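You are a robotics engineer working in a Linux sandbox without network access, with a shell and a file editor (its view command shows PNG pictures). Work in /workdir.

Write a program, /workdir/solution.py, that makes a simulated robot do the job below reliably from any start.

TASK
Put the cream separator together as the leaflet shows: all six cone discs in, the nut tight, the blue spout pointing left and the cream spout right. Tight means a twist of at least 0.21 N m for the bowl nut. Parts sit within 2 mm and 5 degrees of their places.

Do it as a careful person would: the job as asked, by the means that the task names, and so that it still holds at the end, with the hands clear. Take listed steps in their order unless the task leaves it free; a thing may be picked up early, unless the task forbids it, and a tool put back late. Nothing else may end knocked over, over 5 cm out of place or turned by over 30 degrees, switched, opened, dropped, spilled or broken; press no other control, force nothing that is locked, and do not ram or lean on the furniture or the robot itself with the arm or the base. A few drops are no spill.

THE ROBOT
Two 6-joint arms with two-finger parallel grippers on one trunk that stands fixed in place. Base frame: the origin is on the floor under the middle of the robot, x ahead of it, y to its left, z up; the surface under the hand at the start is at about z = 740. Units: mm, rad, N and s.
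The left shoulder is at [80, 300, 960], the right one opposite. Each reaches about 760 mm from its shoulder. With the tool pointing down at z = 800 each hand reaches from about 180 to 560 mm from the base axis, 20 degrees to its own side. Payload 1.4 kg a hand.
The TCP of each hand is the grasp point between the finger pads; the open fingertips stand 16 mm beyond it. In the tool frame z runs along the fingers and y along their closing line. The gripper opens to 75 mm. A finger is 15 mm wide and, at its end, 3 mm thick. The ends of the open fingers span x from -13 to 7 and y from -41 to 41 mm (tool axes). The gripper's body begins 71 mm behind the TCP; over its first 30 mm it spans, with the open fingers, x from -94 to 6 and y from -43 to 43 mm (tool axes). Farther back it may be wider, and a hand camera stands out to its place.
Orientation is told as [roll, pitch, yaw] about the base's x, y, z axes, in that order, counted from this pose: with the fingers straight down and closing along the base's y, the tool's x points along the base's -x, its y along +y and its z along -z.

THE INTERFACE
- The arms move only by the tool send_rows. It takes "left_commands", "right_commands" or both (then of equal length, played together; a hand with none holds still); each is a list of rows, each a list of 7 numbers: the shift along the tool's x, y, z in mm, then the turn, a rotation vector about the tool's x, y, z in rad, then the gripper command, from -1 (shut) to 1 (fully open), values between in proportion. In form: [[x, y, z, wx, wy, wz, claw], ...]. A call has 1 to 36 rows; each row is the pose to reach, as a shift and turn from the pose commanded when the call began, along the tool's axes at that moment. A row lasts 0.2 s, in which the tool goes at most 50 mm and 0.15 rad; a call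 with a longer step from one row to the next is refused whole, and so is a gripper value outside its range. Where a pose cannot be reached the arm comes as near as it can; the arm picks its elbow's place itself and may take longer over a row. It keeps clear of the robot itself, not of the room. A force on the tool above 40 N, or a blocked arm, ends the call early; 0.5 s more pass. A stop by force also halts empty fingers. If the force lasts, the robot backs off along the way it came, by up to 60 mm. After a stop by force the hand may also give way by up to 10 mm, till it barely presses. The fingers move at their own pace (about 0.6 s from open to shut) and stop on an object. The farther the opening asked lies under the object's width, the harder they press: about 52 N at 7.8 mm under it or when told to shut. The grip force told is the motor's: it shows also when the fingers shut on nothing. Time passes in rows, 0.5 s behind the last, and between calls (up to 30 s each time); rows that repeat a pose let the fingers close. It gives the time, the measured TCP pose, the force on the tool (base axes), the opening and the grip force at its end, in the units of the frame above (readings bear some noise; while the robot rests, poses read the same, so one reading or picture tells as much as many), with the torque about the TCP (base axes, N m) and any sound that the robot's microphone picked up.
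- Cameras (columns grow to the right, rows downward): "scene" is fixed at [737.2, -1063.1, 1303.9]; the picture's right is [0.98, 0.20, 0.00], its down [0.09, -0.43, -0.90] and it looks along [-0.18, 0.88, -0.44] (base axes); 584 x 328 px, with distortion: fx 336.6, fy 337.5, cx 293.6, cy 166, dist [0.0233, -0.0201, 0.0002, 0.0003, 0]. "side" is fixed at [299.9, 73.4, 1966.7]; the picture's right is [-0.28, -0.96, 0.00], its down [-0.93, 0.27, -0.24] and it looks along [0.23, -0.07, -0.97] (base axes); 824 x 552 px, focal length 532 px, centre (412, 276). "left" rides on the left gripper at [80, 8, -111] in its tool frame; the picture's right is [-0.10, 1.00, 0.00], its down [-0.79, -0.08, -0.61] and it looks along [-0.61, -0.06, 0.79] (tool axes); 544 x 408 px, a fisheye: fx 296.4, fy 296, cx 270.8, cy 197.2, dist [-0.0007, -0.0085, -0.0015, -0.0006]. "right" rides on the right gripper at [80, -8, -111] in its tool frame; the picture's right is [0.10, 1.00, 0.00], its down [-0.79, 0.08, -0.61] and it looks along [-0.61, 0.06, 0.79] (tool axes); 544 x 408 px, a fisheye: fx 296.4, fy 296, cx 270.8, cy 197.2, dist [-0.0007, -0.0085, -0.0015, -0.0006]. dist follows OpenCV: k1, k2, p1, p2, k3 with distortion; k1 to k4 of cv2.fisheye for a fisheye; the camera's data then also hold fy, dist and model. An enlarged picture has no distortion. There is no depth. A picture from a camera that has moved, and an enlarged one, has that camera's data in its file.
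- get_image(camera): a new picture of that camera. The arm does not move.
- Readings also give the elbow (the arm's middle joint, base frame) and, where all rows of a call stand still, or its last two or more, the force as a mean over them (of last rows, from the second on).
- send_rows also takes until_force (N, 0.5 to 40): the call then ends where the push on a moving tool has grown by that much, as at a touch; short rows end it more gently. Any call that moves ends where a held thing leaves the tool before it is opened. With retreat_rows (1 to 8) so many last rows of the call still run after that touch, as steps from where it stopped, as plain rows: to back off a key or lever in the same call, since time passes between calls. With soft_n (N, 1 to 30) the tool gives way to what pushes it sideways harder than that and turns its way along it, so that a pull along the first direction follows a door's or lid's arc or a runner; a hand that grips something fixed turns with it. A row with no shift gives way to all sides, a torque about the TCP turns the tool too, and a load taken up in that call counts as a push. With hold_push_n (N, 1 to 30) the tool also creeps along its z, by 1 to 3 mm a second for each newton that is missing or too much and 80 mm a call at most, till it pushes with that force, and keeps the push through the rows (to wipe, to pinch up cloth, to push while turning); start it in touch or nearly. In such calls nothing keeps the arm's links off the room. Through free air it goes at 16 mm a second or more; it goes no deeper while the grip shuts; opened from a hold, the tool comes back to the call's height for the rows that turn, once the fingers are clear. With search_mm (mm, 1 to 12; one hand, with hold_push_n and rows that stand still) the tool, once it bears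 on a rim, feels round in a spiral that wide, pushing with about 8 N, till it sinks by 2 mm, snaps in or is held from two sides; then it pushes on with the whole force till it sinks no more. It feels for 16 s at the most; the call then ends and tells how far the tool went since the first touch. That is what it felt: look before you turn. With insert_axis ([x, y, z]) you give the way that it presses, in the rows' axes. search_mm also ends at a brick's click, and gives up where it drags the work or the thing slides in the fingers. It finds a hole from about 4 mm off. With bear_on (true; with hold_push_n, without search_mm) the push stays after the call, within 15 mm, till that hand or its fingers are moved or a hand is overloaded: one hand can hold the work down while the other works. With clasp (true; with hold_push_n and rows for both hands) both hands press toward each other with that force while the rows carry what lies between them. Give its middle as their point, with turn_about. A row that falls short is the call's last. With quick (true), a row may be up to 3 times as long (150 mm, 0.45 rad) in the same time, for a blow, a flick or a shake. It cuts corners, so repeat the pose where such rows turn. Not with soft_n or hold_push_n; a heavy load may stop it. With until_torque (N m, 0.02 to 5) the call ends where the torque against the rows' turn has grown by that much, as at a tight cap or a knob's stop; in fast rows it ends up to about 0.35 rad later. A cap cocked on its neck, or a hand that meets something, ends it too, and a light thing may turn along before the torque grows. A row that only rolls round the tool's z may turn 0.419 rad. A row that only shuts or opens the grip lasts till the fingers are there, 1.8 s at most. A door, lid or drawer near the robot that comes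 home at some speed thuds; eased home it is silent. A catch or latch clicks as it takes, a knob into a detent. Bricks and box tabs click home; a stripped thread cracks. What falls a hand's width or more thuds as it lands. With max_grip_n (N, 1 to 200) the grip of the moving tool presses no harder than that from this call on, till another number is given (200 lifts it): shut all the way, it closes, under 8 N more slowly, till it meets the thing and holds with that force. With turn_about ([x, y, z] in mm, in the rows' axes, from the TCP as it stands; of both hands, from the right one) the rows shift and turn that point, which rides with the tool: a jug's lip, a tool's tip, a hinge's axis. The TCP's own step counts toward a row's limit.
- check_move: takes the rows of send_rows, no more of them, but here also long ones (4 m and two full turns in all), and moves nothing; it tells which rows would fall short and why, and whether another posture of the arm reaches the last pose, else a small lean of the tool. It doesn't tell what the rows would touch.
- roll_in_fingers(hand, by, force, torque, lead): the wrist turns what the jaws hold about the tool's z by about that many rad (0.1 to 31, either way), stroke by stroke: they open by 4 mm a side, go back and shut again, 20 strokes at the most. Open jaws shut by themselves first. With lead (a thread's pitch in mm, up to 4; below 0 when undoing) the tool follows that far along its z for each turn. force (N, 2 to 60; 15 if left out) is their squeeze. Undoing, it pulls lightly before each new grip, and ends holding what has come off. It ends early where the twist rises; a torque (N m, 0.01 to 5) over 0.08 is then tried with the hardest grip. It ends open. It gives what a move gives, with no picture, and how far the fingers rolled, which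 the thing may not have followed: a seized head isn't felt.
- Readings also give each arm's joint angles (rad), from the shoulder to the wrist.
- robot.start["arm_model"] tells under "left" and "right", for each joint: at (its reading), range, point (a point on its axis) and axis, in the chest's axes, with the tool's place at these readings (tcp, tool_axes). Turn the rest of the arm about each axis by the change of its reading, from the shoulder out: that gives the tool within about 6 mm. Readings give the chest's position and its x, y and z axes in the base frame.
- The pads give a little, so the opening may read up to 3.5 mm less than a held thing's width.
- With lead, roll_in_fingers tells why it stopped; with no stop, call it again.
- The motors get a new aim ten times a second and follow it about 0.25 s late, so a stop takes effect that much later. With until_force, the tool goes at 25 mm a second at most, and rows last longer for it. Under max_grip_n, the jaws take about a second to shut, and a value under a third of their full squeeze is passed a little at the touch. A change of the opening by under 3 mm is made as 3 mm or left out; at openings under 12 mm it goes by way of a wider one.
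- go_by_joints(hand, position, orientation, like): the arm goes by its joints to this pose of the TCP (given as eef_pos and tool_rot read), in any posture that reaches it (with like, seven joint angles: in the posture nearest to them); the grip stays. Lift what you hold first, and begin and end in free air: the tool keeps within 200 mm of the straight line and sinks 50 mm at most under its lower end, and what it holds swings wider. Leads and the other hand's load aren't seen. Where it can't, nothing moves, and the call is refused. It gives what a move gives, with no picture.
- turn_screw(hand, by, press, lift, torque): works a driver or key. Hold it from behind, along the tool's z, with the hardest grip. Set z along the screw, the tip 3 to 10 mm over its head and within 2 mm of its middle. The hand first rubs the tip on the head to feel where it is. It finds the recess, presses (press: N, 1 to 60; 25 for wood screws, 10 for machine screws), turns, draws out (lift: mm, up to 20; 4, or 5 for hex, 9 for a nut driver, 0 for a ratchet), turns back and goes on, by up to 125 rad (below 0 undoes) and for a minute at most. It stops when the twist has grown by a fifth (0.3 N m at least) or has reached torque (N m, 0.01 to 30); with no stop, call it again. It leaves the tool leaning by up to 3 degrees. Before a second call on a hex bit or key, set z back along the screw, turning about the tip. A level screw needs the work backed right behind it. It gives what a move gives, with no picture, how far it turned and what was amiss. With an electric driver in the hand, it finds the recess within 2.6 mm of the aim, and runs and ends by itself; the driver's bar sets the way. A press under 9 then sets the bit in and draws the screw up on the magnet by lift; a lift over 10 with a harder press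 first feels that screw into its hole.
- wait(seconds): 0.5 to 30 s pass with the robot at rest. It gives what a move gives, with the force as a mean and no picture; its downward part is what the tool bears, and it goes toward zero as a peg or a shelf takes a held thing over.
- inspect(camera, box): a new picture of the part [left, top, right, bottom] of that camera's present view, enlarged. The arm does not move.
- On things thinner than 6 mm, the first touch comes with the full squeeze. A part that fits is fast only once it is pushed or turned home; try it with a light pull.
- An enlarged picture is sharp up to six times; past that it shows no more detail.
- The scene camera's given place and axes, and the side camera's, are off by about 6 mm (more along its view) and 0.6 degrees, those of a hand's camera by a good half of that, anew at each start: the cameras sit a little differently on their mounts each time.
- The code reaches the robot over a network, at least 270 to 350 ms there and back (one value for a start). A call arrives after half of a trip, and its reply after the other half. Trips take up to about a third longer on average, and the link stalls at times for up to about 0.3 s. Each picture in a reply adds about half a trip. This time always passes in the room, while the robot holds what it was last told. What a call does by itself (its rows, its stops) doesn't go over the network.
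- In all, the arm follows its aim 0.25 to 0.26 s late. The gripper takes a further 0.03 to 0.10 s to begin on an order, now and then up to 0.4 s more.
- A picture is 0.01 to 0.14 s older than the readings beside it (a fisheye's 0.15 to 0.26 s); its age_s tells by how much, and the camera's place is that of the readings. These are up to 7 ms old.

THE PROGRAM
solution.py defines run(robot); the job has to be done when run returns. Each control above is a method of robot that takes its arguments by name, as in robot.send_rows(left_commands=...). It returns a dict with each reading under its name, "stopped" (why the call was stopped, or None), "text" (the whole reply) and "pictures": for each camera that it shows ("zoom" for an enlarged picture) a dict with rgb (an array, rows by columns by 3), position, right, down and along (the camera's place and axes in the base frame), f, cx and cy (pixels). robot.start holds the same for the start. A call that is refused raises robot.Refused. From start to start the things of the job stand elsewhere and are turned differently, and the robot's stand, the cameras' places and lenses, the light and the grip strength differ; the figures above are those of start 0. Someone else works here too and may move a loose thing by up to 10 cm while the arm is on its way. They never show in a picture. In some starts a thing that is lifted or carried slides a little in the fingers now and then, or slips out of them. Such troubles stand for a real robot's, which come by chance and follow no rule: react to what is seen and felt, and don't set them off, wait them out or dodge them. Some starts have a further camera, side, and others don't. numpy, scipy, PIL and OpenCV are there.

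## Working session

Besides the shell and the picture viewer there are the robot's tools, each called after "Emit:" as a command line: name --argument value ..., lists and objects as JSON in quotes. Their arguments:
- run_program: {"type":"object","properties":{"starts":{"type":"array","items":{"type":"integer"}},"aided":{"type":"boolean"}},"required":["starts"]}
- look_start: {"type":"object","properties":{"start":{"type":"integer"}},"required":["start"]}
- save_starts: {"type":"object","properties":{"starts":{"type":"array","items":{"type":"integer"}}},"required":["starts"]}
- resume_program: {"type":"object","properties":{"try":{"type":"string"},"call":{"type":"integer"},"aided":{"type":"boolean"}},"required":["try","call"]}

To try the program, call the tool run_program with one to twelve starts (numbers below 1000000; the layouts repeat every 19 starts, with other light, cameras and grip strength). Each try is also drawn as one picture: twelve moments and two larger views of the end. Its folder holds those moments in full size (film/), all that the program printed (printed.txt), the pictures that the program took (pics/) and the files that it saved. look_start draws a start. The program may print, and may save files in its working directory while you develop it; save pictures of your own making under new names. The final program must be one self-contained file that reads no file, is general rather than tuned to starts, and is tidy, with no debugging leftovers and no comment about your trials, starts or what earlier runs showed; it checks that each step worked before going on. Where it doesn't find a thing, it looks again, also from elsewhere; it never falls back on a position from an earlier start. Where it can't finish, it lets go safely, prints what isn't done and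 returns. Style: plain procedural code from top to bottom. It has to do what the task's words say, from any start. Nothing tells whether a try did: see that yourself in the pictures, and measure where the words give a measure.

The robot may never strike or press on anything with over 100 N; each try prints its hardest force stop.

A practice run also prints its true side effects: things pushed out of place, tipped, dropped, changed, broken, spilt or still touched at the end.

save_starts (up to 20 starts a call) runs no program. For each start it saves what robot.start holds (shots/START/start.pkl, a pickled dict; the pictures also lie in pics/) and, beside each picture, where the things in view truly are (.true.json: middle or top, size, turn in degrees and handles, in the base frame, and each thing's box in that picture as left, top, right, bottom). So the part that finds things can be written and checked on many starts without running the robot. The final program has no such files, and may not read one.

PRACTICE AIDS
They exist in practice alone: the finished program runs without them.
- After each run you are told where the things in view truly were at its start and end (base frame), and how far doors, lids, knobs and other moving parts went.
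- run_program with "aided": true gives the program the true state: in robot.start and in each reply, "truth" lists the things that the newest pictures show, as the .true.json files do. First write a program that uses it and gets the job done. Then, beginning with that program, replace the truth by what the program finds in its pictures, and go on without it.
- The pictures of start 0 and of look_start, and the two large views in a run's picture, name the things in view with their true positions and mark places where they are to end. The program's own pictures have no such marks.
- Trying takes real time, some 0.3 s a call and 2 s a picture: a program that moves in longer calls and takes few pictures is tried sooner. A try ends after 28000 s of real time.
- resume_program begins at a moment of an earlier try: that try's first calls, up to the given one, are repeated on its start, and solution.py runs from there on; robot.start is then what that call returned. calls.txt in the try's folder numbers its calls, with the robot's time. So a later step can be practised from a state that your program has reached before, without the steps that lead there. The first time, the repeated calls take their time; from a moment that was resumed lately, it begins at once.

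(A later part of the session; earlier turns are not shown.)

View /workdir/tmp/a.png

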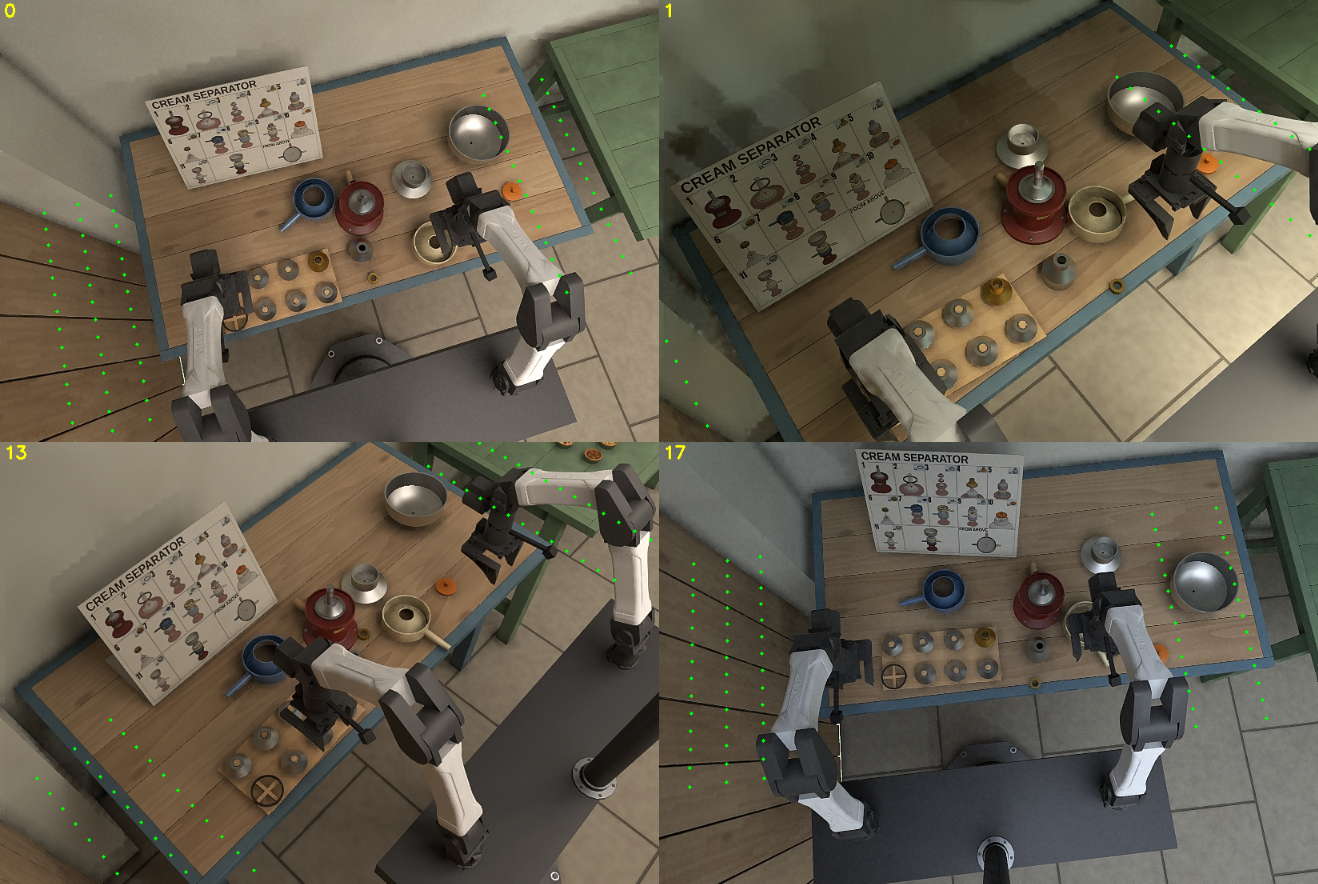

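```bash
cd /workdir && wc -l src/*.py dev/*.py && cat src/01_geometry.py src/02_shapes.py
```

```text
    86 src/01_geometry.py
   129 src/02_shapes.py
   148 src/03_pictures.py
    39 src/04_arm.py
   147 src/05_belief.py
   135 src/06_seeing.py
   174 src/07_finding.py
    96 src/08_moving.py
   121 src/09_room.py
   151 src/10_planning.py
   257 src/11_handling.py
    77 src/12_job.py
    64 dev/armfit.py
    36 dev/armreg.py
    49 dev/armreg2.py
    56 dev/base.py
    12 dev/bias.py
    13 dev/calib.py
    15 dev/canfit.py
    11 dev/col.py
     4 dev/core.py
    88 dev/dbg.py
     9 dev/det1.py
    32 dev/det2.py
    25 dev/det3.py
    20 dev/det4.py
    47 dev/fing.py
    23 dev/fr.py
    33 dev/full.py
    33 dev/kin.py
    14 dev/lag.py
    18 dev/lag2.py
    21 dev/lay.py
    89 dev/match.py
    31 dev/meas1.py
    16 dev/meas2.py
    26 dev/meas3.py
    21 dev/mv.py
    28 dev/off1.py
    14 dev/off2.py
    10 dev/off3.py
    29 dev/plan1.py
    11 dev/s1.py
     8 dev/s2.py
    12 dev/sagfit.py
    98 dev/shape.py
     8 dev/show.py
     7 dev/sub.py
    29 dev/t1.py
    29 dev/t2.py
    32 dev/t3.py
    13 dev/top.py
    43 dev/tube.py
    52 dev/x0.py
     8 dev/x1.py
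    21 dev/x2.py
    22 dev/x3.py
    14 dev/x4.py
    20 dev/x5.py
    22 dev/x6.py
    19 dev/x7.py
    33 dev/x8.py
    16 dev/x9.py
  2964 total
"""Puts the cream separator together. Units: mm, rad, N. Poses are 4 x 4 matrices."""
from types import SimpleNamespace

import cv2
import numpy as np
from scipy.spatial.transform import Rotation

TABLE = 740.0
SIDE = {'left': 1.0, 'right': -1.0}
DOWN = np.diag([-1.0, 1.0, -1.0])
DEG = np.pi / 180


# ---------------------------------------------------------------- poses

def pose(place=(0, 0, 0), axes=np.eye(3)):
    T = np.zeros(np.broadcast_shapes(np.shape(place)[:-1], axes.shape[:-2]) + (4, 4))
    T[..., :3, :3], T[..., :3, 3], T[..., 3, 3] = axes, place, 1
    return T


def turn(vector):
    return cv2.Rodrigues(np.array(vector, float))[0]


def turn_vector(axes):
    return Rotation.from_matrix(axes).as_rotvec()


def spin(axis, angle):
    c, s = np.cos(angle), np.sin(angle)
    i, j = (axis + 1) % 3, (axis + 2) % 3
    R = np.zeros(np.shape(angle) + (3, 3))
    R[..., axis, axis], R[..., i, i], R[..., i, j], R[..., j, i], R[..., j, j] = 1, c, -s, s, c
    return R


def inverse(T):
    return pose(-T[:3, 3] @ T[:3, :3], T[:3, :3].T)


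def carry_points(T, points):
    if T.ndim > 2:
        return points @ np.swapaxes(T[..., :3, :3], -1, -2) + T[..., None, :3, 3]
    return np.asarray(points, float) @ T[:3, :3].T + T[:3, 3]


def shifted(T, shift):
    return pose(T[..., :3, 3] + shift, T[..., :3, :3])


def raised(T, height):
    return shifted(T, [0, 0, height])


def nudged(T, change):
    """T shifted by change[:3] and turned about its own origin by change[3:], in the outer frame's axes."""
    return pose(T[..., :3, 3] + change[:3], turn(change[3:]) @ T[..., :3, :3])


def difference(T, origin):
    return np.r_[T[:3, 3] - origin[:3, 3], turn_vector(T[:3, :3] @ origin[:3, :3].T)]


def wrap(angle):
    return (angle + np.pi) % (2 * np.pi) - np.pi


def yaw_of(T):
    return np.arctan2(T[1, 0], T[0, 0])


def lean_of(T):
    return np.arccos(np.clip(T[2, 2], -1, 1))


def circle(radius, height, count):
    angle = np.arange(count) * 2 * np.pi / count
    return np.c_[radius * np.cos(angle), radius * np.sin(angle), np.full(count, height)]


def tool_axes(tilt, heading):
    """Fingers tilted from straight down toward the heading, closing along a level line."""
    return spin(2, heading) @ spin(1, -tilt) @ DOWN


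# ---------------------------------------------------------------- shapes of the parts
# Every part is a turned shape: (radius, height, edge weight) round its section, anticlockwise.

SECTION = {
    'base': [(0, 0, 0), (72, 0, .6), (72, 8, .6), (50, 16, 0), (43, 35, 0), (42, 94, 0), (61.5, 94, 1), (61.5, 106, 1),
             (58.5, 106, .7), (58.5, 100, 0), (37, 100, 0), (37, 108, 1), (31, 108, .5), (31, 110.5, .7), (16, 128, .7),
             (8.85, 128, .5), (8.85, 186, .5), (7.35, 189, 1), (0, 189, 0)],
    'ring': [(31.6, 0, 1), (36, 0, 1), (36, 4, 1), (31.6, 4, 1)],
    'disc': [(28, 0, 0), (30, 0, 1), (30, 1.45, 1), (16, 18.1, 1), (9.5, 18.1, 1), (9.5, 16.5, 0), (15, 16.5, 0)],
    'necked disc': [(28, 0, 0), (30, 0, 1), (30, 1.45, 1), (16, 18.1, 1), (12.5, 18.1, .5), (12.5, 36.2, 1),
                    (9.5, 36.2, 1), (9.5, 16.5, 0), (15, 16.5, 0)],
    'hood': [(32, 0, 0), (35, 0, 1), (35, 30, 1), (16.5, 52, 1), (16.5, 67, 1), (9.45, 67, 1), (9.45, 50, 0),
             (32, 28, 0)],
    'nut': [(9.3, 0, 0), (15.1, 0, 1), (15.1, 12, 1), (9.3, 12, 1)],
    'milk spout': [(48, 0, 0), (57, 0, .5), (57, 6, 0), (61.5, 6, 1), (61.5, 42, 1), (58.45, 42, 1), (58.45, 9, 0),
                   (50.3, 8.6, .3), (33, 60, 1), (30.85, 60, 1)],
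    'cream spout': [(49, 0, 0), (57, 0, .5), (57, 6, 0), (61.5, 6, 1), (61.5, 42, 1), (58.45, 42, 1), (58.45, 9.5, 0),
                    (51, 9.5, .3), (21, 42, 1), (18.76, 42, 1)],
    'chamber': [(0, 0, 0), (56.6, 0, .5), (56.6, 6, 0), (61.5, 6, 1), (61.5, 9, 1), (36, 26, 1), (36, 56, 1),
                (33, 56, 1), (33, 26, .5), (0, 26, 0)],
    'float': [(0, 0, 0), (29, 0, 1), (29, 8, 1), (6, 10.7, .5), (6, 25, 1), (0, 25, 0)],
    'can': [(0, 0, 0), (29.3, 0, .3), (29.3, 6, 0), (36, 6, .01), (65.25, 24.5, .3), (81.1, 42.4, 1), (86.2, 84, .01),
            (88, 86, 1), (84.5, 86, 1), (78.5, 43.5, .3), (30, 9, 0), (0, 9, 0)],
    'tube': [(0, 0, 0), (7, 0, .01), (7, 68, .01), (5.6, 71.9, .01), (2.2, 74.4, .01), (0, 74.4, 0)],
    'board': [(0, 0, 0), (56, 0, 0), (56, 8, 0), (0, 8, 0)],
    'peg': [(0, 0, 0), (12, 0, 0), (12, 41, 0), (0, 41, 0)],
    'bar': [(0, 0, 0), (4.5, 0, 0), (4.5, 36, 0), (0, 36, 0)],
    'crank': [(0, 0, 0), (22, 0, 0), (22, 130, 0), (0, 130, 0)],
}
SECTION = {kind: np.array(rows, float) for kind, rows in SECTION.items()}
TUBE = pose((61.5, 0, 22), spin(1, np.pi / 2 + 0.134))
RADIUS = {kind: rows[:, 0].max() for kind, rows in SECTION.items()}
HEIGHT = {kind: rows[:, 1].max() for kind, rows in SECTION.items()}
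DISCS = [f'disc {n}' for n in range(1, 7)]
ORDER = ['ring', *DISCS, 'necked disc', 'hood', 'nut', 'milk spout', 'cream spout', 'chamber', 'float', 'can']

# A finger's outline as the hand's camera sees it, in tool axes, y counted outward from its pad.
FINGER_INNER = np.array([(6.7, 0, 14.6), (-4.6, 0, 14.9), (-19.5, 0, -2.8), (-32.2, 0, -24)])
FINGER_OUTER = np.array([(6.4, 2.7, 15), (6.4, 7.55, -11.9), (6.6, 16, -32.6), (6.5, 23, -48.9), (10.1, 22.7, -58.9)])


def kind_of(name):
    return 'disc' if name in DISCS else name


def solids(kind, T):
    """The turned shapes that make up a part, each with its pose."""
    return [(kind, T), ('tube', T @ TUBE)] if kind.endswith('spout') else [(kind, T)]


def hidden(points, eye, section):
    """Which points a turned shape hides from the eye (all in the shape's frame)."""
    sight = eye - points
    r0, z0 = section[:, 0:1], section[:, 1:2]
    r1, z1 = np.roll(r0, -1), np.roll(z0, -1)
    z1 = np.where(np.abs(z1 - z0) < 0.02, z0 + 0.02, z1)
    slope = (r1 - r0) / (z1 - z0)
    u, v = r0 + slope * (points[:, 2] - z0), slope * sight[:, 2]
    a = (sight[:, :2] ** 2).sum(1) - v * v
    b = (points[:, :2] * sight[:, :2]).sum(1) - u * v
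    c = (points[:, :2] ** 2).sum(1) - u * u
    covered = np.zeros(len(points), bool)
    with np.errstate(all='ignore'):
        root = np.sqrt(b * b - a * c)
        for s in ((-b - root) / a, (-b + root) / a):
            z = points[:, 2] + s * sight[:, 2]
            covered |= ((s > 0) & (s < 1) & ((z - z0) * (z - z1) < 0)).any(0)
    return covered


def turned_edges(kind, eye, step):
    """The edges of a turned shape that show from the eye: points, directions and weights in its frame."""
    section = SECTION[kind]
    corner, weight = section[:, :2], section[:, 2]
    run = np.roll(corner, -1, 0) - corner
    length = np.linalg.norm(run, axis=1)
    normal = np.c_[run[:, 1], -run[:, 0]] / length[:, None]
    rows = []
    for i in np.flatnonzero(weight):
        count = max(12, int(2 * np.pi * corner[i, 0] / step))
        angle = np.arange(count) * 2 * np.pi / count
        toward = np.c_[eye[0] * np.cos(angle) + eye[1] * np.sin(angle), np.full(count, eye[2])] - corner[i]
        crease = (toward @ normal[i] > 0) & (toward @ normal[i - 1] > 0)
        strength = weight[i] * np.where(crease, 0.05 if kind == 'ring' else 0.6, 1)
        rows.append(np.c_[angle, strength, np.tile(np.r_[corner[i], normal[i] + normal[i - 1], 0, 0, 1], (count, 1))])
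        if normal[i, 0] < 0.2 or length[i] < 2 or not weight[(i + 1) % len(weight)]:
            continue
        graze = (normal[i] @ corner[i] - normal[i, 1] * eye[2]) / (normal[i, 0] * np.hypot(*eye[:2]) + 1e-9)
        if abs(graze) < 0.98:
            count = max(1, int(length[i] / step))
            along = corner[i] + (np.arange(count)[:, None] + 0.5) / count * run[i]
            for sign in (-1, 1):
                angle = np.arctan2(eye[1], eye[0]) + sign * np.arccos(graze)
                rows.append(np.c_[np.tile([angle, 1], (count, 1)), along,
                                  np.tile(np.r_[normal[i], run[i] / length[i], 0], (count, 1))])
    angle, strength, r, z, out_r, out_z, run_r, run_z, around = np.vstack(rows).T
    c, s = np.cos(angle), np.sin(angle)
    points = np.c_[r * c, r * s, z]
    shown = ~hidden(points + 0.1 * np.c_[out_r * c, out_r * s, out_z], eye, section)
    return points[shown], np.c_[run_r * c - around * s, run_r * s + around * c, run_z][shown], strength[shown]


def part_edges(kind, T, eye, step, blockers=()):
    """The edges of a part that show from the eye, past its own solids and the blockers, in the part's frame."""
    found = []
    for shape, local in solids(kind, np.eye(4)):
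        points, directions, weights = turned_edges(shape, carry_points(inverse(T @ local), eye), step)
        world = carry_points(T @ local, points)
        shown = np.ones(len(points), bool)
        for other, place in [s for s in solids(kind, T) if s[0] != shape] + list(blockers):
            back = inverse(place)
            shown &= ~hidden(carry_points(back, world + 0.002 * (eye - world)), carry_points(back, eye), SECTION[other])
        found.append((carry_points(local, points[shown]), directions[shown] @ local[:3, :3].T, weights[shown]))
    return [np.concatenate(column) for column in zip(*found)]


def finger_edges(opening):
    points, directions = [], []
    tip = FINGER_OUTER[0] * [1, 0, 1] + [[0, 0.5, 0], [0, 2, 0]]
    for line, counts in ((FINGER_INNER, (3, 10, 5)), (FINGER_OUTER, (10, 6, 3, 3)), (tip, (4,))):
        for a, b, count in zip(line, line[1:], counts):
            along = a + (np.arange(count)[:, None] + 0.5) / count * (b - a) + [0, opening / 2, 0]
            for sign in (1, -1):
                points.append(along * [1, sign, 1])
                directions.append(np.tile((b - a) / np.linalg.norm(b - a) * [1, sign, 1], (count, 1)))
    points = np.vstack(points)
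    return points, np.vstack(directions), np.ones(len(points))
```

```bash
cd /workdir && cat src/03_pictures.py src/04_arm.py src/05_belief.py src/06_seeing.py
```

```text
# ---------------------------------------------------------------- pictures and edges

BINS = 12


def project(picture, points):
    """Pixels of points given in the camera's frame."""
    x, y, z = np.moveaxis(points, -1, 0)
    if picture.get('model') == 'fisheye':
        r = np.hypot(x, y) + 1e-9
        angle = np.arctan2(r, z)
        scale = angle * np.polyval([*picture['dist'][::-1], 1], angle ** 2) / r
    else:
        scale = 1 / np.maximum(z, 1)
        if picture.get('dist') is not None:
            scale = scale * np.polyval([*picture['dist'][1::-1], 1], np.minimum((x * x + y * y) * scale ** 2, 2))
    return np.stack([picture['f'] * x * scale + picture['cx'],
                     picture.get('fy', picture['f']) * y * scale + picture['cy']], -1)


def camera_pose(picture):
    u, _, vt = np.linalg.svd(np.array([picture['right'], picture['down'], picture['along']], float).T)
    return pose(picture['position'], u @ vt)


def sample(image, pixels):
    pixels = pixels.astype(np.float32)
    return cv2.remap(image, pixels[..., 0], pixels[..., 1], cv2.INTER_LINEAR, borderMode=cv2.BORDER_REPLICATE)


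def find_edges(picture):
    """Adds a softened picture and maps of its thin edges, one for each direction."""
    soft = cv2.GaussianBlur(np.sqrt(picture['rgb'].astype(np.float32) + 4), (0, 0), 0.9)
    gx, gy = cv2.Sobel(soft, -1, 1, 0) / 8, cv2.Sobel(soft, -1, 0, 1) / 8
    xx, xy, yy = [cv2.GaussianBlur(a.sum(2), (0, 0), 0.8) for a in (gx * gx, gx * gy, gy * gy)]
    size, angle = np.sqrt(np.hypot(xx - yy, 2 * xy)), 0.5 * np.arctan2(2 * xy, xx - yy)
    noise = float(np.percentile(np.sqrt(xx + yy), 35))
    grid = np.stack(np.meshgrid(np.arange(size.shape[1]), np.arange(size.shape[0])), -1).astype(np.float32)
    across = np.stack([np.cos(angle), np.sin(angle)], -1)
    near = {k: sample(size, grid + k * across) for k in (-3, -1, 1, 3)}
    sharp = size - 0.7 * np.minimum(near[3], near[-3])
    edge = (size >= np.maximum(near[1], near[-1])) * sharp ** 2 / (sharp ** 2 + (2 * noise + 0.03) ** 2)
    edge = edge / np.abs(across).max(2) * picture['free']
    off = [np.abs((angle * BINS / np.pi - k + BINS / 2) % BINS - BINS / 2) for k in range(BINS)]
    picture.update(soft=soft, noise=noise, levels={},
                   thin=[(edge * np.clip(1.5 - d, 0, 1)).astype(np.float32) for d in off])


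def edge_level(picture, blur):
    """The edge maps spread by `blur` pixels, less their local mean so that clutter scores nothing."""
    if blur not in picture['levels']:
        shrink, maps = max(1, blur // 2), []
        for edge in picture['thin']:
            edge = edge[:edge.shape[0] // shrink * shrink, :edge.shape[1] // shrink * shrink]
            edge = cv2.resize(edge, None, fx=1 / shrink, fy=1 / shrink, interpolation=cv2.INTER_AREA)
            edge = np.minimum(cv2.GaussianBlur(edge, (0, 0), blur / shrink) * blur * 2.5, 1)
            window = (8 * blur // shrink) | 1
            maps.append(np.pad(edge - 0.7 * cv2.blur(edge, (window, window)), 1))
        picture['levels'][blur] = shrink, np.array(maps)
    return picture['levels'][blur]


def edge_score(picture, blur, pixels, normals, weights):
    """How well outlines (one to each row of pixels) lie on the picture's edges, from 0 to about 0.7."""
    shrink, maps = edge_level(picture, blur)
    _, rows, columns = maps.shape
    direction = np.round(np.arctan2(normals[:, 1], normals[:, 0]) * BINS / np.pi).astype(np.int32) % BINS
    x = np.clip((pixels[..., 0] + 0.5) / shrink + 1, 0, columns - 1).astype(np.int32)
    y = np.clip((pixels[..., 1] + 0.5) / shrink + 1, 0, rows - 1).astype(np.int32)
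    return maps.ravel()[(direction * rows + y) * columns + x] @ (weights / weights.sum()).astype(np.float32)


def drawn(picture, T, edges):
    """Edges of a body whose pose in the camera is T: pixels, normals, weights, and how the pixels move with T."""
    points = carry_points(T, edges[0])
    pixels = project(picture, points)
    rows, columns = picture['free'].shape
    at = np.clip(np.round(pixels).astype(int), 0, [columns - 1, rows - 1])
    keep = picture['free'][at[:, 1], at[:, 0]] & (points[:, 2] > 5)
    points, pixels = points[keep], pixels[keep]
    slope = np.stack([project(picture, points + 0.05 * e) - pixels for e in np.eye(3)], -1) / 0.05
    along = np.einsum('nij,nj->ni', slope, edges[1][keep] @ T[:3, :3].T)
    normals = np.c_[along[:, 1], -along[:, 0]] / (np.linalg.norm(along, axis=1, keepdims=True) + 1e-9)
    moves = np.concatenate([slope, np.cross((points - T[:3, 3])[:, None], slope)], -1)
    return pixels, normals, edges[2][keep], moves


def best_few(guesses, scores, count, scale, gap):
    order = np.argsort(-scores)[:600]
    guesses, scores = guesses[order], scores[order]
    alive, kept = np.ones(len(order), bool), []
    while alive.any() and len(kept) < count:
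        kept.append(np.argmax(alive))
        alive &= np.linalg.norm((guesses - guesses[kept[-1]]) * scale, axis=1) > gap
    return guesses[kept], scores[kept]


def search(picture, pixels, normals, weights, moves):
    """The best few changes, in standard deviations, that lay the outline on the picture's edges; coarse to fine."""
    across = np.einsum('ni,nik->nk', normals, moves)
    values, modes = np.linalg.eigh((across * weights[:, None]).T @ across / weights.sum())
    reach = np.sqrt(np.maximum(values[-6:], 1e-9))
    modes = modes[:, -6:]
    flat = (moves @ modes).reshape(-1, len(reach)).T.astype(np.float32)
    pixels = pixels.astype(np.float32)

    def score(guesses, blur):
        placed = pixels + (guesses.astype(np.float32) @ flat).reshape(len(guesses), -1, 2)
        return edge_score(picture, blur, placed, normals, weights) - 0.004 * (guesses ** 2).sum(1)

    blur = 1
    while blur < 32 and np.prod(np.maximum(1, 5 * reach / blur)) > 6000:
        blur *= 2
    counts = np.maximum(1, np.round(5.2 * reach / blur)).astype(int)
    guesses = np.stack(np.meshgrid(*[(np.arange(n) - (n - 1) / 2) * 5.4 / n for n in counts]), -1)
    guesses = guesses.reshape(-1, len(reach))
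    guesses = guesses[(guesses ** 2).sum(1) < 12]
    scores, count, dice = score(guesses, blur), 24, np.random.default_rng(0)
    while blur:
        guesses = best_few(guesses, scores, count, reach, 1.5 * blur)[0]
        finer = max(1, blur // 2)
        scores = score(guesses, finer)
        for spread in (0.6, 0.4, 0.25):
            tries = dice.normal(size=(len(guesses), 50, len(reach))) * spread * np.minimum(blur / reach, 1.3)
            tries += guesses[:, None]
            results = score(tries.reshape(-1, len(reach)), finer).reshape(len(guesses), -1)
            better = results.max(1) > scores
            guesses[better] = tries[np.arange(len(guesses)), results.argmax(1)][better]
            scores = np.maximum(scores, results.max(1))
        blur, count = blur // 2, max(8, count * 2 // 3)
    return best_few(guesses, scores, 3, reach, 2)[0] @ modes.T


def edge_offsets(picture, pixels, normals, half):
    """How far along each normal the nearest clear edge lies, and how clear it is."""
    steps = np.arange(-half - 1, half + 2)
    line = pixels[:, None] + steps[:, None] * normals[:, None]
    sideways = np.c_[-normals[:, 1], normals[:, 0]][:, None]
    strip = sum(sample(picture['soft'], line + k * sideways) for k in (-2, -1, 0, 1, 2)) / 5
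    contrast = np.linalg.norm(strip[:, 2:] - strip[:, :-2], axis=2)
    a, b, c = contrast[:, :-2], contrast[:, 1:-1], contrast[:, 2:]
    merit = ((b >= a) & (b > c)) * b / (b + 0.3) * np.exp(-0.5 * (steps[2:-2] / (0.6 * half)) ** 2)
    at = np.arange(len(merit)), merit.argmax(1)
    a, b, c = a[at], b[at], c[at]
    offsets = steps[2:-2][at[1]] + np.clip(0.5 * (a - c) / np.minimum(a - 2 * b + c, -1e-6), -0.5, 0.5)
    return offsets, (merit[at] > 0) * b * b / (b * b + (3 * picture['noise'] + 0.08) ** 2)


# ---------------------------------------------------------------- the arms' geometry

UPPER_ARM, FOREARM, FOREARM_BEND = 264.0, np.hypot(60, 245), np.arctan2(-60, 245)
WRIST_TO_TCP = np.array([44, 0, 166.3])
CAMERA_ON_HAND = np.array([80.3, 8, -110.8])
JOINT_LOW = np.array([-2.5, -1.53, 0.04, -1.53, -1.53, -2.05])
JOINT_HIGH = np.array([2.5, 2.05, 3.05, 1.53, 1.53, 2.05])


def shoulder(hand):
    return np.array([60, 300 * SIDE[hand], 960])


def forward(joints):
    """The tool's pose, counted from the shoulder."""
    heading, lift, elbow, pitch, yaw, roll = joints
    swing = spin(2, heading)
    wrist = spin(1, lift + elbow + pitch)
    place = [20, 0, 0] + spin(1, lift)[:, 2] * UPPER_ARM + spin(1, lift + elbow) @ [-60, 0, 245] + wrist[:, 2] * 74
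    axes = swing @ wrist @ spin(0, yaw) @ spin(2, roll)
    return pose(swing @ place + axes @ WRIST_TO_TCP, axes)


def backward(T):
    """The joints for tool poses counted from the shoulder, and how far the arm could still stretch."""
    x, y, z = np.moveaxis(T[..., :3, 3] - T[..., :3, :3] @ WRIST_TO_TCP, -1, 0)
    heading = np.arctan2(y, x)
    M = spin(2, -heading) @ T[..., :3, :3]
    pitch = np.arctan2(M[..., 0, 2], M[..., 2, 2]) % (2 * np.pi)
    out, up = np.hypot(x, y) - 20 - 74 * np.sin(pitch), z - 74 * np.cos(pitch)
    span = np.hypot(out, up)
    bend = np.arccos(np.clip((span ** 2 - UPPER_ARM ** 2 - FOREARM ** 2) / (2 * UPPER_ARM * FOREARM), -1, 1))
    lift = np.arctan2(out, up) - np.arctan2(FOREARM * np.sin(bend), UPPER_ARM + FOREARM * np.cos(bend))
    elbow = bend - FOREARM_BEND
    joints = [heading, lift, elbow, pitch - lift - elbow, -np.arcsin(np.clip(M[..., 1, 2], -1, 1)),
              np.arctan2(M[..., 1, 0], M[..., 1, 1])]
    return np.stack(joints, -1), UPPER_ARM + FOREARM - span


# ---------------------------------------------------------------- what is believed
# One Kalman filter holds all that is uncertain, six numbers to a slot: each arm's joint offsets, the seat of its
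# shoulder and of its camera, its play at the last few pictures, and the pose of each part.

SLOTS, PLAY_SLOTS = 38, 8
SHOULDER_DROOP = -0.9 * DEG
world = SimpleNamespace()


def new_slot():
    world.used += 1
    return world.used - 1


def reset_slot(slot, spread, axes=np.eye(6)):
    span = slice(6 * slot, 6 * slot + 6)
    world.mean[slot] = 0
    world.cov[span] = world.cov[:, span] = 0
    world.cov[span, span] = axes @ np.diag(np.square(spread)) @ axes.T
    return slot


def spread_of(across, up, lean, yaw=0.0):
    return [across, across, up, lean * DEG, lean * DEG, yaw * DEG]


def start_belief(robot):
    world.robot, world.used, world.parts, world.arms = robot, 0, {}, {}
    world.mean, world.cov = np.zeros((SLOTS, 6)), np.zeros((6 * SLOTS, 6 * SLOTS))
    world.slots = {name: new_slot() for name in ['base', *ORDER]}
    for hand in SIDE:
        world.arms[hand] = SimpleNamespace(
            offsets=reset_slot(new_slot(), np.array([0.7, 0.8, 0.8, 2.4, 1.6, 2.5]) * DEG),
            seat=reset_slot(new_slot(), spread_of(1.2, 1.2, 0.45)), lens=new_slot(),
            plays=[new_slot() for _ in range(PLAY_SLOTS)], moved=True, grip=1.0, sag=np.zeros(6))
    note(robot.start)
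    for hand, arm in world.arms.items():
        arm.aim, arm.mount = arm.read, inverse(arm.read) @ camera_pose(robot.start['pictures'][hand])
        arm.home, arm.home_joints = arm.read[:3, 3], arm.joints
        arm.bias = arm.read[:3, :3] @ (CAMERA_ON_HAND * [1, SIDE[hand], 1] - arm.mount[:3, 3])
        arm.mount[:3, 3] = CAMERA_ON_HAND * [1, SIDE[hand], 1]
        reset_slot(arm.lens, [2, 2, 4.5, 0.3 * DEG, 0.3 * DEG, 0.3 * DEG], np.kron(np.eye(2), arm.mount[:3, :3]))
        world.mean[arm.seat] = np.r_[-arm.bias, 0, SHOULDER_DROOP, 0]


def note(reply):
    """Keeps the readings of a reply."""
    for hand, arm in world.arms.items():
        axes = Rotation.from_euler('xyz', reply[hand + '_tool_rot']).as_matrix() @ DOWN
        arm.read = pose(reply[hand + '_eef_pos'], axes)
        arm.joints = backward(shifted(arm.read, -shoulder(hand)))[0]
        arm.opening, arm.force = reply[hand + '_grip_width'], np.array(reply[hand + '_ft_force'])
        arm.torque = np.array(reply[hand + '_ft_torque'])
    return reply


def stance():
    return {hand: (arm.joints, arm.plays[0]) for hand, arm in world.arms.items()}


def seat_pose(hand):
    """The shoulder's pose, such that the TCP read true at the start, where the arm was zeroed."""
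    arm = world.arms[hand]
    seat = nudged(pose(arm.home), world.mean[arm.seat])
    return seat @ pose(-forward(arm.home_joints + world.mean[arm.offsets])[:3, 3])


def tool_pose(hand, then=None):
    """Where the tool truly is (or was, in an earlier stance)."""
    arm, (joints, play) = world.arms[hand], (then or stance())[hand]
    return nudged(seat_pose(hand) @ forward(joints + world.mean[arm.offsets]), world.mean[play])


def joints_for(hand, T):
    """What the joints read when the tool is truly at T, and how far the arm could still stretch."""
    arm = world.arms[hand]
    joints, slack = backward(inverse(seat_pose(hand)) @ nudged(T, -world.mean[arm.plays[0]]))
    return joints - world.mean[arm.offsets], slack


def lens_pose(hand):
    arm = world.arms[hand]
    return nudged(arm.mount, world.mean[arm.lens])


def eye_pose(picture):
    return tool_pose(picture['hand'], picture['stance']) @ lens_pose(picture['hand'])


def believe(name, on, T, spread):
    """From now on the part is at T on the bench (None), in a hand or on the base."""
    axes = np.kron(np.eye(2), T[:3, :3] if on in SIDE else np.eye(3))
    world.parts[name] = SimpleNamespace(kind=kind_of(name), on=on, T=T, slot=reset_slot(world.slots[name], spread, axes))


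def loosen(name, spread):
    """Allows for a part having shifted that much since it was last seen."""
    part = world.parts[name]
    axes, span = np.kron(np.eye(2), part.T[:3, :3]), slice(6 * part.slot, 6 * part.slot + 6)
    world.cov[span, span] += axes @ np.diag(np.square(spread)) @ axes.T


def local_pose(name):
    part = world.parts[name]
    return nudged(part.T, world.mean[part.slot])


def part_pose(name, then=None):
    on = world.parts[name].on
    return (np.eye(4) if on is None else tool_pose(on, then) if on in SIDE else part_pose(on, then)) @ local_pose(name)


def slots_of(name, then):
    if name is None:
        return set()
    if name in SIDE:
        return {world.arms[name].offsets, world.arms[name].seat, then[name][1]}
    return {world.parts[name].slot} | slots_of(world.parts[name].on, then)


def linearise(predict, slots):
    """A predicted pose, its covariance with the whole state, and its own."""
    T, slope = predict(), np.zeros((6, 6 * SLOTS))
    for slot in slots:
        for k in range(6):
            world.mean[slot, k] += 1e-5
            slope[:, 6 * slot + k] = difference(predict(), T) / 1e-5
            world.mean[slot, k] -= 1e-5
    shared = world.cov @ slope.T
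    return T, shared, slope @ shared


def learn(shared, prior, change, information):
    """Takes in that a predicted pose is better off by `change`, known with that information."""
    gain = np.linalg.solve(prior, shared.T).T
    world.mean += (gain @ change).reshape(-1, 6)
    world.cov -= gain @ (prior - np.linalg.inv(np.linalg.inv(prior) + information)) @ gain.T


def pin(name, height):
    """Takes in that a part stands level at this height."""
    T, shared, prior = linearise(lambda: local_pose(name), [world.parts[name].slot])
    information = np.diag([0, 0, 0.25 ** -2, (0.25 * DEG) ** -2, (0.25 * DEG) ** -2, 0])
    error = difference(pose([*T[:2, 3], height], spin(2, yaw_of(T))), T)
    learn(shared, prior, np.linalg.solve(information + np.linalg.inv(prior), information @ error), information)


# ---------------------------------------------------------------- seeing

def take_picture(hand, box=None):
    """A picture from the hand, taken again if the arm had not yet come to rest."""
    arm = world.arms[hand]
    if arm.moved:
        arm.plays, arm.moved = arm.plays[-1:] + arm.plays[:-1], False
        reset_slot(arm.plays[0], spread_of(1.2, 1, 0.17, 0.17))
    for _ in range(3):
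        if box is None:
            picture = world.robot.get_image(camera=hand)['pictures'][hand]
        else:
            picture = world.robot.inspect(camera=hand, box=[int(v) for v in box])['pictures']['zoom']
        if np.linalg.norm((arm.read @ arm.mount)[:3, 3] - arm.bias - picture['position']) < 1:
            break
        note(world.robot.wait(seconds=0.5))
    return dict(picture, hand=hand, stance=stance(), opening=arm.opening)


def mask_hand(picture, fingers=True):
    """Marks the pixels that the hand's own body, and its fingers, leave free."""
    rows, columns = picture['rgb'].shape[:2]
    free = np.zeros((rows, columns), np.uint8)
    free[2:-2, 2:-2] = 1
    shapes = [np.array([(9, -130, -60), (9, 130, -60), (60, 130, -100), (60, -130, -100)], float)]
    if fingers:
        finger = np.vstack([FINGER_OUTER[::-1], FINGER_INNER, [(-58, 0, -62), (7, 0, -66)]])
        shapes += [(finger + [0, picture['opening'] / 2, 0]) * [1, sign, 1] for sign in (1, -1)]
    for corners in shapes:
        line = np.vstack([np.linspace(a, b, 12) for a, b in zip(corners, np.roll(corners, -1, 0))])
        pixels = project(picture, carry_points(inverse(lens_pose(picture['hand'])), line))
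        cv2.fillPoly(free, [np.round(np.clip(pixels, -20000, 20000)).astype(np.int32)], 0)
    if picture.get('model') == 'fisheye':
        y, x = np.mgrid[:rows, :columns]
        free[np.hypot(x - picture['cx'], y - picture['cy']) > 1.04 * picture['f']] = 0
    margin = 2 * int(2.5 + picture['f'] / 200) + 1
    picture['free'] = cv2.erode(free, np.ones((margin, margin), np.uint8)) > 0
    find_edges(picture)
    return picture


def refine(picture, T, expected, prior, edges):
    """Slides a pose onto the nearest edges: the pose, the information in them, and the share of them that fit."""
    stiffness = np.linalg.inv(prior)
    for half in (5, 4, 3, 3):
        pixels, normals, weights, moves = drawn(picture, T, edges)
        if len(pixels) < 12:
            return T, np.zeros((6, 6)), 0.0
        offsets, clear = edge_offsets(picture, pixels, normals, half)
        across, step = np.einsum('ni,nik->nk', normals, moves), np.zeros(6)
        for _ in range(4):
            trust = weights * clear / (1 + ((offsets - across @ step) / (half / 5)) ** 2)
            trust *= min(1, 40 / weights.sum()) / 0.35 ** 2
            information = (across * trust[:, None]).T @ across
            step = np.linalg.solve(information + stiffness,
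                                   across.T @ (trust * offsets) - stiffness @ difference(T, expected))
        T = nudged(T, step)
    fitting = np.minimum(1, 1.5 * clear) * np.exp(-0.5 * ((offsets - across @ step) / 0.9) ** 2)
    return T, information, fitting @ weights / (weights.sum() + 3)


def match(picture, expected, prior, edges_at):
    """The pose near the expected one (both in the camera's frame) that fits the picture best."""
    root = np.linalg.cholesky(prior)
    pixels, normals, weights, moves = drawn(picture, expected, edges_at(expected, 7))
    if len(pixels) < 10:
        return expected, np.zeros((6, 6)), 0.0
    results = []
    for change in search(picture, pixels, normals, weights, moves @ root):
        T = nudged(expected, root @ change)
        results.append(refine(picture, T, expected, prior, edges_at(T, 3.5)))
    return max(results, key=lambda r: r[2] - 0.004 * np.sum(np.linalg.solve(root, difference(r[0], expected)) ** 2))


def blockers_of(name, picture):
    """The solids of other parts that may stand between the camera and this one."""
    eye = eye_pose(picture)[:3, 3]
    sight = carry_points(part_pose(name, picture['stance']), [0, 0, HEIGHT[world.parts[name].kind] / 2]) - eye
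    found = []
    for other, part in world.parts.items():
        T = part_pose(other, picture['stance'])
        offset = T[:3, 3] - eye
        along = np.clip(offset @ sight / (sight @ sight), 0, 1)
        size = RADIUS[world.parts[name].kind] + RADIUS[part.kind] + HEIGHT[part.kind] + 75 * part.kind.endswith('spout')
        if other != name and np.linalg.norm(offset - along * sight) < size + 20:
            found += solids(part.kind, T)
    return found


def observe(picture, name, need=0.5):
    """The share of a part's outline that shows near its believed place; if that is enough, learns from it."""
    if 'free' not in picture:
        mask_hand(picture)
    hand, then, kind = picture['hand'], picture['stance'], world.parts[name].kind
    expected, shared, prior = linearise(lambda: inverse(eye_pose(picture)) @ part_pose(name, then),
                                        slots_of(name, then) | slots_of(hand, then) | {world.arms[hand].lens})
    sight = np.r_[expected[:3, 3], 0, 0, 0]
    prior = prior + np.diag(np.square([0.1] * 3 + [0.25 * DEG] * 3)) + np.outer(sight, sight) * 0.003 ** 2
    back = inverse(eye_pose(picture))
    blockers = [(shape, back @ T) for shape, T in blockers_of(name, picture)]

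    def edges_at(T, pixels):
        return part_edges(kind, T, np.zeros(3), pixels * np.linalg.norm(T[:3, 3]) / picture['f'], blockers)

    T, information, fit = match(picture, expected, prior, edges_at)
    if fit >= need:
        learn(shared, prior, difference(T, expected), information)
    return fit


def observe_fingers(picture):
    """Finds the fingers in a picture, which tells how the camera sits on the hand."""
    hand, picture = picture['hand'], mask_hand(dict(picture), fingers=False)
    expected, shared, prior = linearise(lambda: inverse(lens_pose(hand)), [world.arms[hand].lens])
    prior = prior + np.diag(np.square([0.15] * 3 + [0.1 * DEG] * 3))
    edges = finger_edges(picture['opening'])
    T, information, fit = match(picture, expected, prior, lambda *_: edges)
    if fit >= 0.45:
        learn(shared, prior, difference(T, expected), information)


def zoom_box(hand, names, margin=12):
    """The square of the hand camera's view that holds these parts; None if they need the whole view."""
    picture = world.robot.start['pictures'][hand]
    back = inverse(tool_pose(hand) @ lens_pose(hand))
    pixels = [project(picture, carry_points(T, circle(r, z, 12)))
              for name in names for shape, T in solids(kind_of(name), back @ part_pose(name))
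              for r, z, weight in SECTION[shape] if weight and (shape != 'base' or z > 100)]
    pixels = np.clip(np.vstack(pixels), 0, [544, 300])
    low, high = pixels.min(0), pixels.max(0)
    half = max((high - low).max() / 2 + margin, 55)
    middle = np.clip((low + high) / 2, half, [544 - half, 408 - half])
    return np.r_[middle - half, middle + half] if half < 175 else None
```

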